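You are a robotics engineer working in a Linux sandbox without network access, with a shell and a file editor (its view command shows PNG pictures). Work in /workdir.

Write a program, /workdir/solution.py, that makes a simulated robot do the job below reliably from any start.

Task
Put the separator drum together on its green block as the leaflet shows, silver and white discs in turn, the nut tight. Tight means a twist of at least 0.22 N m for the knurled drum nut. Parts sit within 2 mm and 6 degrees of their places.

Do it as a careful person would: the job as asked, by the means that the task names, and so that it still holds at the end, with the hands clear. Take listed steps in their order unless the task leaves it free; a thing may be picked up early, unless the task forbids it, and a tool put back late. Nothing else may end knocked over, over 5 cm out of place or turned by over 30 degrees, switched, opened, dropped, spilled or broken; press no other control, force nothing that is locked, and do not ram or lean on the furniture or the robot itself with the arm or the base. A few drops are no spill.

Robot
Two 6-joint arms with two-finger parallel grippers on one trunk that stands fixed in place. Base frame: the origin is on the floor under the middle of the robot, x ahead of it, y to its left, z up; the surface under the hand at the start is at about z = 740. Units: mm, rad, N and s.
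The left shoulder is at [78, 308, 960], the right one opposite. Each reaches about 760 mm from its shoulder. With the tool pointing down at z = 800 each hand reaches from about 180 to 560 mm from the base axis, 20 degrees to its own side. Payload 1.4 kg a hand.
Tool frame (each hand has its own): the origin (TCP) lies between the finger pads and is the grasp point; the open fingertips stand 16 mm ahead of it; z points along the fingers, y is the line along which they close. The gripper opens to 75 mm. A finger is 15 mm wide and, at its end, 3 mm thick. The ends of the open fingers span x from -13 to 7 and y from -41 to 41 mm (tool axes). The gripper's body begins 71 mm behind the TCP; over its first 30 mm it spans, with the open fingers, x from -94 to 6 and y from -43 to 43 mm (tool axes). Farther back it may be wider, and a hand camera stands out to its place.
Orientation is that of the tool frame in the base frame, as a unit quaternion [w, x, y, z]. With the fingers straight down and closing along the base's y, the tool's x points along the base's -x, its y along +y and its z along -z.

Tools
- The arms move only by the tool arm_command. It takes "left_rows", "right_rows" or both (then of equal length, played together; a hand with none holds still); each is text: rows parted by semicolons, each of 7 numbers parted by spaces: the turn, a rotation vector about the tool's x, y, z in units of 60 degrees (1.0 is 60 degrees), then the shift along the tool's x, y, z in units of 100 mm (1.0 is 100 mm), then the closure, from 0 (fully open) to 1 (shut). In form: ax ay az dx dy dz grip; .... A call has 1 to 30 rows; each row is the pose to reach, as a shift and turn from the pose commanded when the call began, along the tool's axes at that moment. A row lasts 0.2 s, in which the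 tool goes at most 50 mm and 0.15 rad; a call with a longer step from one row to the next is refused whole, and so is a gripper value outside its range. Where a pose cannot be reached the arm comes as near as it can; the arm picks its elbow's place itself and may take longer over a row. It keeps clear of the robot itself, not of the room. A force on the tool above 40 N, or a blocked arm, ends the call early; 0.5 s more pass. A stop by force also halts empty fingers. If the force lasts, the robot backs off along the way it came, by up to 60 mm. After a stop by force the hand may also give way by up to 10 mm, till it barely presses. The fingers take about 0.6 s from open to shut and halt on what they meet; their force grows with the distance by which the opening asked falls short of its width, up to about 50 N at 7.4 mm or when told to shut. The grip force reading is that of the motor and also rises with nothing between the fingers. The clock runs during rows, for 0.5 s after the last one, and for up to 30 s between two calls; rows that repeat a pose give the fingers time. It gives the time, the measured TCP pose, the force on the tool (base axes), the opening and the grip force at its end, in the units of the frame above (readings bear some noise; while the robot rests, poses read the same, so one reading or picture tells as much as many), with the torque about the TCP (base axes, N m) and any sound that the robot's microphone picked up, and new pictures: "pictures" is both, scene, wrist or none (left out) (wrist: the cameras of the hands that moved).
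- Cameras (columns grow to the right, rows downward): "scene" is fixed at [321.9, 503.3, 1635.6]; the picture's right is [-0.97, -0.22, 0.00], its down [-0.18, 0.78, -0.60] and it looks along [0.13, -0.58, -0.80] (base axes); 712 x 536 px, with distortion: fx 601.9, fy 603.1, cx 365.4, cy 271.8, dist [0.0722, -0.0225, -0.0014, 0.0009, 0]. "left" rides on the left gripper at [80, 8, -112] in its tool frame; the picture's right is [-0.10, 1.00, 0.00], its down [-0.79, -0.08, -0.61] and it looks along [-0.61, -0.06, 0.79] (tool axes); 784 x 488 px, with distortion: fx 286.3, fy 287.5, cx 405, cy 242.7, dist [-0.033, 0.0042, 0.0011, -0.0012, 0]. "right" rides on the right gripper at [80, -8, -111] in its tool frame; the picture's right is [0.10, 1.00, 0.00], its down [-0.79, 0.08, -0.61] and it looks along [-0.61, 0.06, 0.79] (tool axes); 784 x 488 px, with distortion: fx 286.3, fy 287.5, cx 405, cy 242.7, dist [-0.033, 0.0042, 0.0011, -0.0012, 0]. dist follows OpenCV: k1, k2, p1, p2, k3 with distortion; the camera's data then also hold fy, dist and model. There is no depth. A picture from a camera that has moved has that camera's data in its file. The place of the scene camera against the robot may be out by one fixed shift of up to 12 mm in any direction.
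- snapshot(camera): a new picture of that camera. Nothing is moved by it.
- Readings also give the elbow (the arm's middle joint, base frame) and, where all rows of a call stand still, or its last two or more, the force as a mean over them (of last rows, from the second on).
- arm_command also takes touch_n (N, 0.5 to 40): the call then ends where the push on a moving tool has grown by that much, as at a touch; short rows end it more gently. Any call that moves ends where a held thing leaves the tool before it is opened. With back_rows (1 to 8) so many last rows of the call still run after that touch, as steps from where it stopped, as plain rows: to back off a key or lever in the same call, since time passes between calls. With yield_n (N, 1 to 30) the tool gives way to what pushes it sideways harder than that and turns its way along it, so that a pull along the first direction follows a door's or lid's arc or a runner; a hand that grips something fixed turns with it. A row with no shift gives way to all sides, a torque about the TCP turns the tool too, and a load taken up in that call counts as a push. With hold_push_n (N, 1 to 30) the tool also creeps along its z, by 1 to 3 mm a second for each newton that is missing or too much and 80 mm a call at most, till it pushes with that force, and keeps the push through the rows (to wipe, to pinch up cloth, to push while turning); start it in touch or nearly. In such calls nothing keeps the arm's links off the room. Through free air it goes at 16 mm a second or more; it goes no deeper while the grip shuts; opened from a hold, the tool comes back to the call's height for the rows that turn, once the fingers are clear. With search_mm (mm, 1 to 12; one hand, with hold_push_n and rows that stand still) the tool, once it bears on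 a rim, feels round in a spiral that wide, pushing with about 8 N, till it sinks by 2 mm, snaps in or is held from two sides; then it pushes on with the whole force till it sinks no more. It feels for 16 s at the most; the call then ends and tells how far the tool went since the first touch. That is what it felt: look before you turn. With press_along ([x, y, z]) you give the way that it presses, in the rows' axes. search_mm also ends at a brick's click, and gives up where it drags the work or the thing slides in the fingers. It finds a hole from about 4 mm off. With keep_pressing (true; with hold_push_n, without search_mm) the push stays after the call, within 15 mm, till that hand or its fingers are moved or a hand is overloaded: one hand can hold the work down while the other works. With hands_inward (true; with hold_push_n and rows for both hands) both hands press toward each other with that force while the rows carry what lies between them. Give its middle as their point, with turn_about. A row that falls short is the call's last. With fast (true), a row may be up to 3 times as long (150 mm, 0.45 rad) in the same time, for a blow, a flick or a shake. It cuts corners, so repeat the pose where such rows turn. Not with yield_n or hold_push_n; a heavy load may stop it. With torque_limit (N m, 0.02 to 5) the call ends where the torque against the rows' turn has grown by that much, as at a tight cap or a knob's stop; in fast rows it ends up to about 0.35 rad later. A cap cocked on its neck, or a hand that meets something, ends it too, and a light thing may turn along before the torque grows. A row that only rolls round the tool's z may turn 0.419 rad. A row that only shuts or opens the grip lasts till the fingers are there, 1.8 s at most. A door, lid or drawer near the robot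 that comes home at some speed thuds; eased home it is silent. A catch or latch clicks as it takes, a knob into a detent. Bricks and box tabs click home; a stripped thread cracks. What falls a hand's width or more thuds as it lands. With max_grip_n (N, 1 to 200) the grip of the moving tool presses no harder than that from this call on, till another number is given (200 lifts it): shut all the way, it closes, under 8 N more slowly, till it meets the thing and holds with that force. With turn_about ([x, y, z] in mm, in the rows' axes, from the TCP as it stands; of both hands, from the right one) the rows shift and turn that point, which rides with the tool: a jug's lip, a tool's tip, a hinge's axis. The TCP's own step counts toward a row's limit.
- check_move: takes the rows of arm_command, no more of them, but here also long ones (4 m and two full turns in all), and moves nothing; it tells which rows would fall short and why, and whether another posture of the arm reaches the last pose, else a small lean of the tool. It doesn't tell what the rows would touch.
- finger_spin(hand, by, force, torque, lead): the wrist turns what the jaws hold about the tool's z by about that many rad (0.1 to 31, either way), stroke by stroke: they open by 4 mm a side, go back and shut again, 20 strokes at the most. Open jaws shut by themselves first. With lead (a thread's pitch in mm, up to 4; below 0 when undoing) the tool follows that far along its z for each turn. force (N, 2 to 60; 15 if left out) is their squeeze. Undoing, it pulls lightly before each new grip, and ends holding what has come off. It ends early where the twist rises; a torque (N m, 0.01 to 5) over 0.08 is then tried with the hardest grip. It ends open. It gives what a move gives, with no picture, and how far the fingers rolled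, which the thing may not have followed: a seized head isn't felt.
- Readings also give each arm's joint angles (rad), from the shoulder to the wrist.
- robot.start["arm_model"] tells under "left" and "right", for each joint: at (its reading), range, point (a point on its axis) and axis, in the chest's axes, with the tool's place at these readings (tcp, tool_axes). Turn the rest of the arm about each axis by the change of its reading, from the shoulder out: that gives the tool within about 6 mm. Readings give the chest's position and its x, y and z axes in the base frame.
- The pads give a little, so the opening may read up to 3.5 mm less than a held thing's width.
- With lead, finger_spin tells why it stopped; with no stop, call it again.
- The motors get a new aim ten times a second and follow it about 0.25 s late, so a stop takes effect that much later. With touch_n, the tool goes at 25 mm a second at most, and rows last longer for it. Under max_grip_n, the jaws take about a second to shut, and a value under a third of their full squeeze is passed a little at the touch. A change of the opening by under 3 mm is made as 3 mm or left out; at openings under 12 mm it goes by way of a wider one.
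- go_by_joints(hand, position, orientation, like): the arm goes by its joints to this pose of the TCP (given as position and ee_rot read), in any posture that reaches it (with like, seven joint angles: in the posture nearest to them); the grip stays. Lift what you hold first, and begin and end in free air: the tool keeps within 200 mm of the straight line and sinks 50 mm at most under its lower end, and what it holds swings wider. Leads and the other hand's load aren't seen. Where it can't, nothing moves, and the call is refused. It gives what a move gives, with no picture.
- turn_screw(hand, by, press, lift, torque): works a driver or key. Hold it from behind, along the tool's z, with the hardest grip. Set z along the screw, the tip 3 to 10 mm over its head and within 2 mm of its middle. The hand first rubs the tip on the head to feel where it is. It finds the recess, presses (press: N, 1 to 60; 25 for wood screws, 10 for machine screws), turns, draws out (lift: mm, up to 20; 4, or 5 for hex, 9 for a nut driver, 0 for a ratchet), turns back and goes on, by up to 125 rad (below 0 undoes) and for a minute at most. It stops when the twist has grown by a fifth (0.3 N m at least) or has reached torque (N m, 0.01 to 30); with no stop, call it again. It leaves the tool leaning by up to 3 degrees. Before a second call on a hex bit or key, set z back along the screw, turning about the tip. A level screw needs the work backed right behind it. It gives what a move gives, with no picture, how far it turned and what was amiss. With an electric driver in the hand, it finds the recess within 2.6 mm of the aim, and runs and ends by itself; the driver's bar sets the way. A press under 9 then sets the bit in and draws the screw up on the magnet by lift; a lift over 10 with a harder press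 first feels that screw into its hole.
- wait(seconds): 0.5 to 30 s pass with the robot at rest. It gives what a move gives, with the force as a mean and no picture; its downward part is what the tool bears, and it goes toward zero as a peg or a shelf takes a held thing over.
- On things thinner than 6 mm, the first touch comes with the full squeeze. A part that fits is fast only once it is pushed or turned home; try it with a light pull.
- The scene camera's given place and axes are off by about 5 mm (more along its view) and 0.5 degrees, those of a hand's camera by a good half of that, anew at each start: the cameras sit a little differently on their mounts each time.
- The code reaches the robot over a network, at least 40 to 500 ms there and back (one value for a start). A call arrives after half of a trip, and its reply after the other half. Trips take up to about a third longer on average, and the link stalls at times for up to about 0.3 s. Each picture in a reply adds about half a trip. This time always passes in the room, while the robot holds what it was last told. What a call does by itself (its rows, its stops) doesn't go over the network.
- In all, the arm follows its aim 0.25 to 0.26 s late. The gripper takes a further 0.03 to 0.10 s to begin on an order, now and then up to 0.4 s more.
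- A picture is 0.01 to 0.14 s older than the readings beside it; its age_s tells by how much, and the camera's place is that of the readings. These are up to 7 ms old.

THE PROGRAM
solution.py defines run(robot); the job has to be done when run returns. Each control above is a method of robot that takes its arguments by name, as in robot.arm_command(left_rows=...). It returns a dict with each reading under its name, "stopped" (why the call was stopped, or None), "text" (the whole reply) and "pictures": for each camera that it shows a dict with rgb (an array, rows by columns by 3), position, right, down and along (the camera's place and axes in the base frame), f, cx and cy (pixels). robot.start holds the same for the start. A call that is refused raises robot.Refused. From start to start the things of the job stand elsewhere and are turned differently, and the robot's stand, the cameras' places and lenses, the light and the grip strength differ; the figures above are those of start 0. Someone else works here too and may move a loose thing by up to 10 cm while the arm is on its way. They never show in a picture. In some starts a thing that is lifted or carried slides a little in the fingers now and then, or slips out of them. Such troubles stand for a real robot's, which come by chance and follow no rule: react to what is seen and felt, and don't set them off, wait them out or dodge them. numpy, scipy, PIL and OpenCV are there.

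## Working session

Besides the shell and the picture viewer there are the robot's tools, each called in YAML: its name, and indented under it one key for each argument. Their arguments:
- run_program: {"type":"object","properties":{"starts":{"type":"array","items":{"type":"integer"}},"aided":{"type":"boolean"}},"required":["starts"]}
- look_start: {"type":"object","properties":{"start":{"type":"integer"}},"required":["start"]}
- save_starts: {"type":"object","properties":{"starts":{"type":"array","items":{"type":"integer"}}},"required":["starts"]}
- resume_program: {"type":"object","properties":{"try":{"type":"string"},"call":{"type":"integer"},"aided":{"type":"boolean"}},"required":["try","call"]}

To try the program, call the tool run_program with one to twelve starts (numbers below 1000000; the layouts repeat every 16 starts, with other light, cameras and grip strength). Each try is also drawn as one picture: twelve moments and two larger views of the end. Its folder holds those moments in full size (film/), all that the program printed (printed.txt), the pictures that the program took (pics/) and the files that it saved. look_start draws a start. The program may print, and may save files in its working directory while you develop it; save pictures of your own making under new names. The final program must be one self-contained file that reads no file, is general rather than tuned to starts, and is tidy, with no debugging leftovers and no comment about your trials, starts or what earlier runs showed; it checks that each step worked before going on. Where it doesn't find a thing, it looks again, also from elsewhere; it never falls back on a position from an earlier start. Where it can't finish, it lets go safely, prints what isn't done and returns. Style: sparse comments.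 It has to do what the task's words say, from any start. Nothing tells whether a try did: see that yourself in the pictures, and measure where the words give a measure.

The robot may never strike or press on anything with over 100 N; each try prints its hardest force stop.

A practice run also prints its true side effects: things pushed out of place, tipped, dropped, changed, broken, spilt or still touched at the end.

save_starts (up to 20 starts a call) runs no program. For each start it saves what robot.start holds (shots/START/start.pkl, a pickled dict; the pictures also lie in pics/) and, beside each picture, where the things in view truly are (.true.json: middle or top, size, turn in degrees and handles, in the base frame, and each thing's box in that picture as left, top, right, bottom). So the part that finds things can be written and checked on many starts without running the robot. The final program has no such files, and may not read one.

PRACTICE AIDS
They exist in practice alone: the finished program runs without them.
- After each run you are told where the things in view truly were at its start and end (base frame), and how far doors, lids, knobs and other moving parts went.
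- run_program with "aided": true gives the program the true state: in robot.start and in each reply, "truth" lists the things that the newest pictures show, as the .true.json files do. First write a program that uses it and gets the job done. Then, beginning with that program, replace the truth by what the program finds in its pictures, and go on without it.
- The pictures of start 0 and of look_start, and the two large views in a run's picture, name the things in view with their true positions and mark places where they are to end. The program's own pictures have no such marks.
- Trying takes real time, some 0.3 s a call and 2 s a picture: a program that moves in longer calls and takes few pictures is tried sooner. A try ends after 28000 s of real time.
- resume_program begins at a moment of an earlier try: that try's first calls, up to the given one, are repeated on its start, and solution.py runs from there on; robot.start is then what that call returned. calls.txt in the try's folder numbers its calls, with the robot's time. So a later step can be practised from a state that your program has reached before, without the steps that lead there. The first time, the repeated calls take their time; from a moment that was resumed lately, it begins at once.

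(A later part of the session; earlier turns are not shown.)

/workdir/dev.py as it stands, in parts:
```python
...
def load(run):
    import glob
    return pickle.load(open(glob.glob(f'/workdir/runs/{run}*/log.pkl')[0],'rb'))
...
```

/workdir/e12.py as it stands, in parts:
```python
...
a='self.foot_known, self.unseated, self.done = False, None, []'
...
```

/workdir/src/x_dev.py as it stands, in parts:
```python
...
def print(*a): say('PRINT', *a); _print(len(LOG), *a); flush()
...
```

View /workdir/v/order41.png

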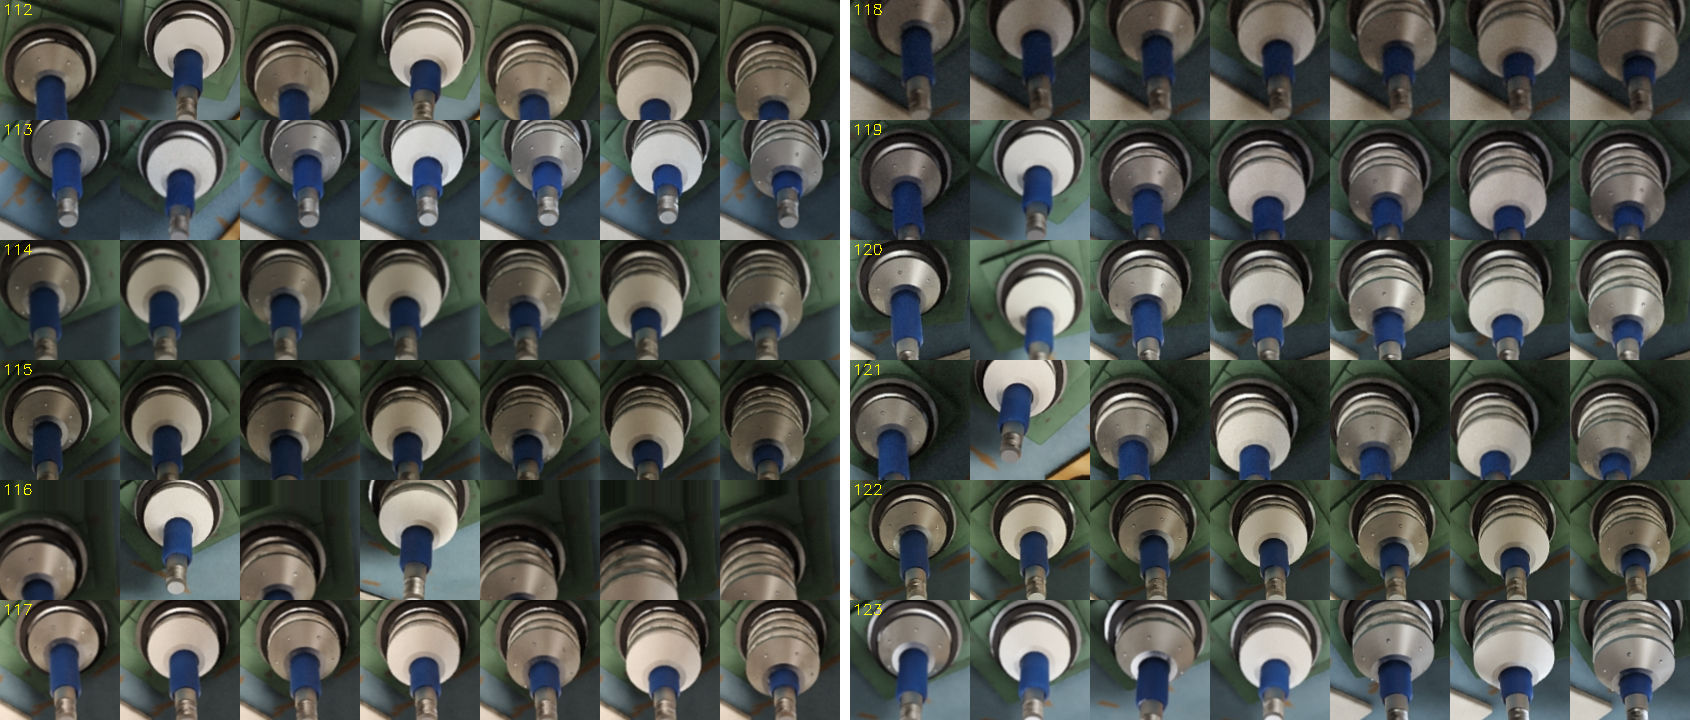

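View /workdir/v/ends41.png

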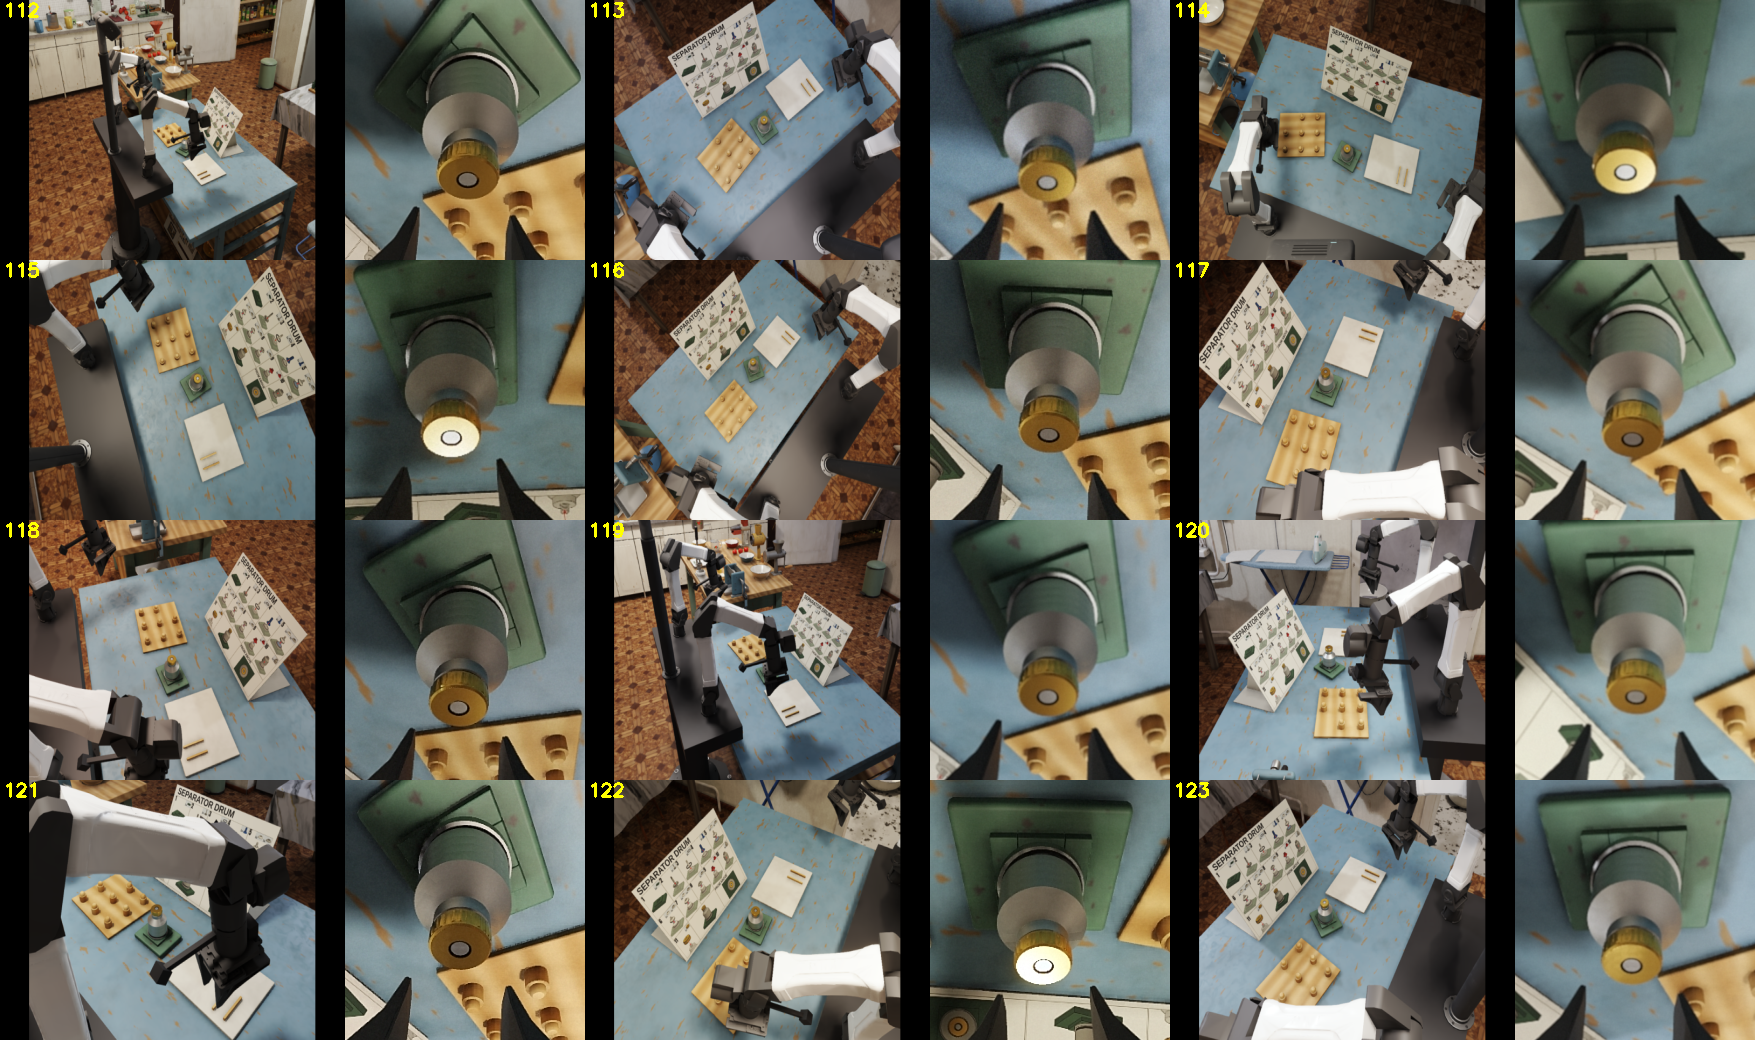

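```bash
cd /workdir && python3 - <<'EOF'
import glob,json,cv2,numpy as np,os
CAM={'left':([80,8,-112],[[-0.10,1,0],[-0.79,-0.08,-0.61],[-0.61,-0.06,0.79]]),'right':([80,-8,-111],[[0.10,1,0],[-0.79,0.08,-0.61],[-0.61,0.06,0.79]])}
def pics(s):
    out=[]
    for f in sorted(glob.glob(f'runs/041_start{s}/pics/*.json')):
        side=f.split('_')[-1][:-5]
        if side=='scene': continue
        j=json.load(open(f)); R=np.array([j['right'],j['down'],j['along']]).T@np.array(CAM[side][1])
        out.append((f[:-5]+'.png',np.array(j['position'])-R@CAM[side][0]))
    return out
def tile(f,s):
    im=cv2.resize(cv2.imread(f),(336,209),interpolation=cv2.INTER_AREA); cv2.putText(im,f'{s} '+os.path.basename(f)[:-4],(3,14),0,0.5,(0,255,255),1); return im
rows=[]
for s,p,after,back in ((112,(451,136),300,1),(118,(587,-310),95,0),(119,(537,-360),95,0),(123,(537,-410),100,0),(123,(529,-342),380,-1)):
    P=pics(s); i=next(k for k,(f,t) in enumerate(P) if int(os.path.basename(f)[:3])>after and np.hypot(*(t[:2]-p))<30 and t[2]<860)
    pick=P[i-back:i-back+5] if back else [P[2],*P[i:i+4]]
    print(s,[(os.path.basename(f)[:3],np.round(t).astype(int).tolist()) for f,t in pick])
    rows.append(np.hstack([tile(f,s) for f,_ in pick]))
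cv2.imwrite('v/a.png',np.vstack(rows))
EOF
```

```text
112 [('354', [445, -84, 898]), ('358', [441, 112, 819]), ('363', [376, 141, 898]), ('367', [448, 135, 818]), ('369', [443, 132, 788])]
118 [('002', [396, -270, 919]), ('139', [583, -314, 831]), ('144', [514, -307, 897]), ('149', [552, -339, 832]), ('151', [553, -334, 805])]
119 [('002', [394, -271, 918]), ('115', [532, -361, 830]), ('119', [461, -352, 894]), ('124', [501, -393, 830]), ('126', [501, -394, 803])]
123 [('002', [396, -269, 920]), ('121', [533, -414, 830]), ('126', [463, -397, 894]), ('131', [501, -438, 830]), ('133', [501, -439, 801])]
123 [('440', [525, -343, 782]), ('449', [457, -338, 893]), ('453', [524, -344, 806]), ('456', [524, -344, 781]), ('462', [522, -344, 795])]
```

View /workdir/v/a.png

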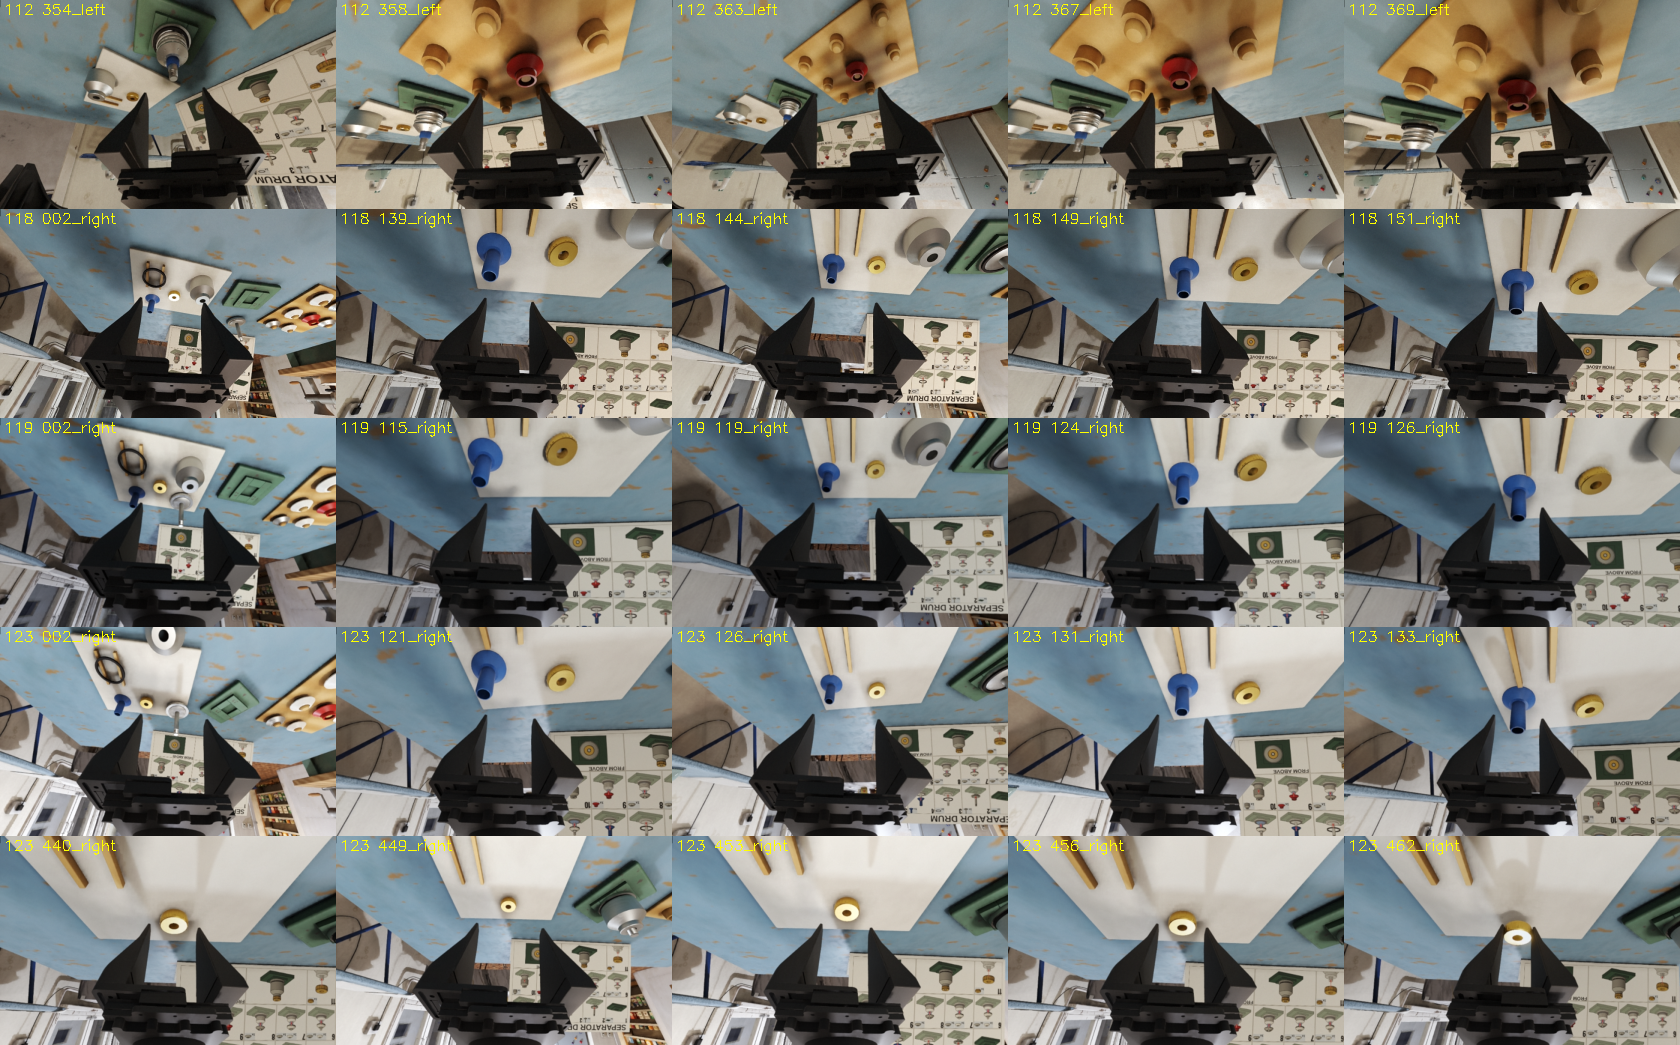

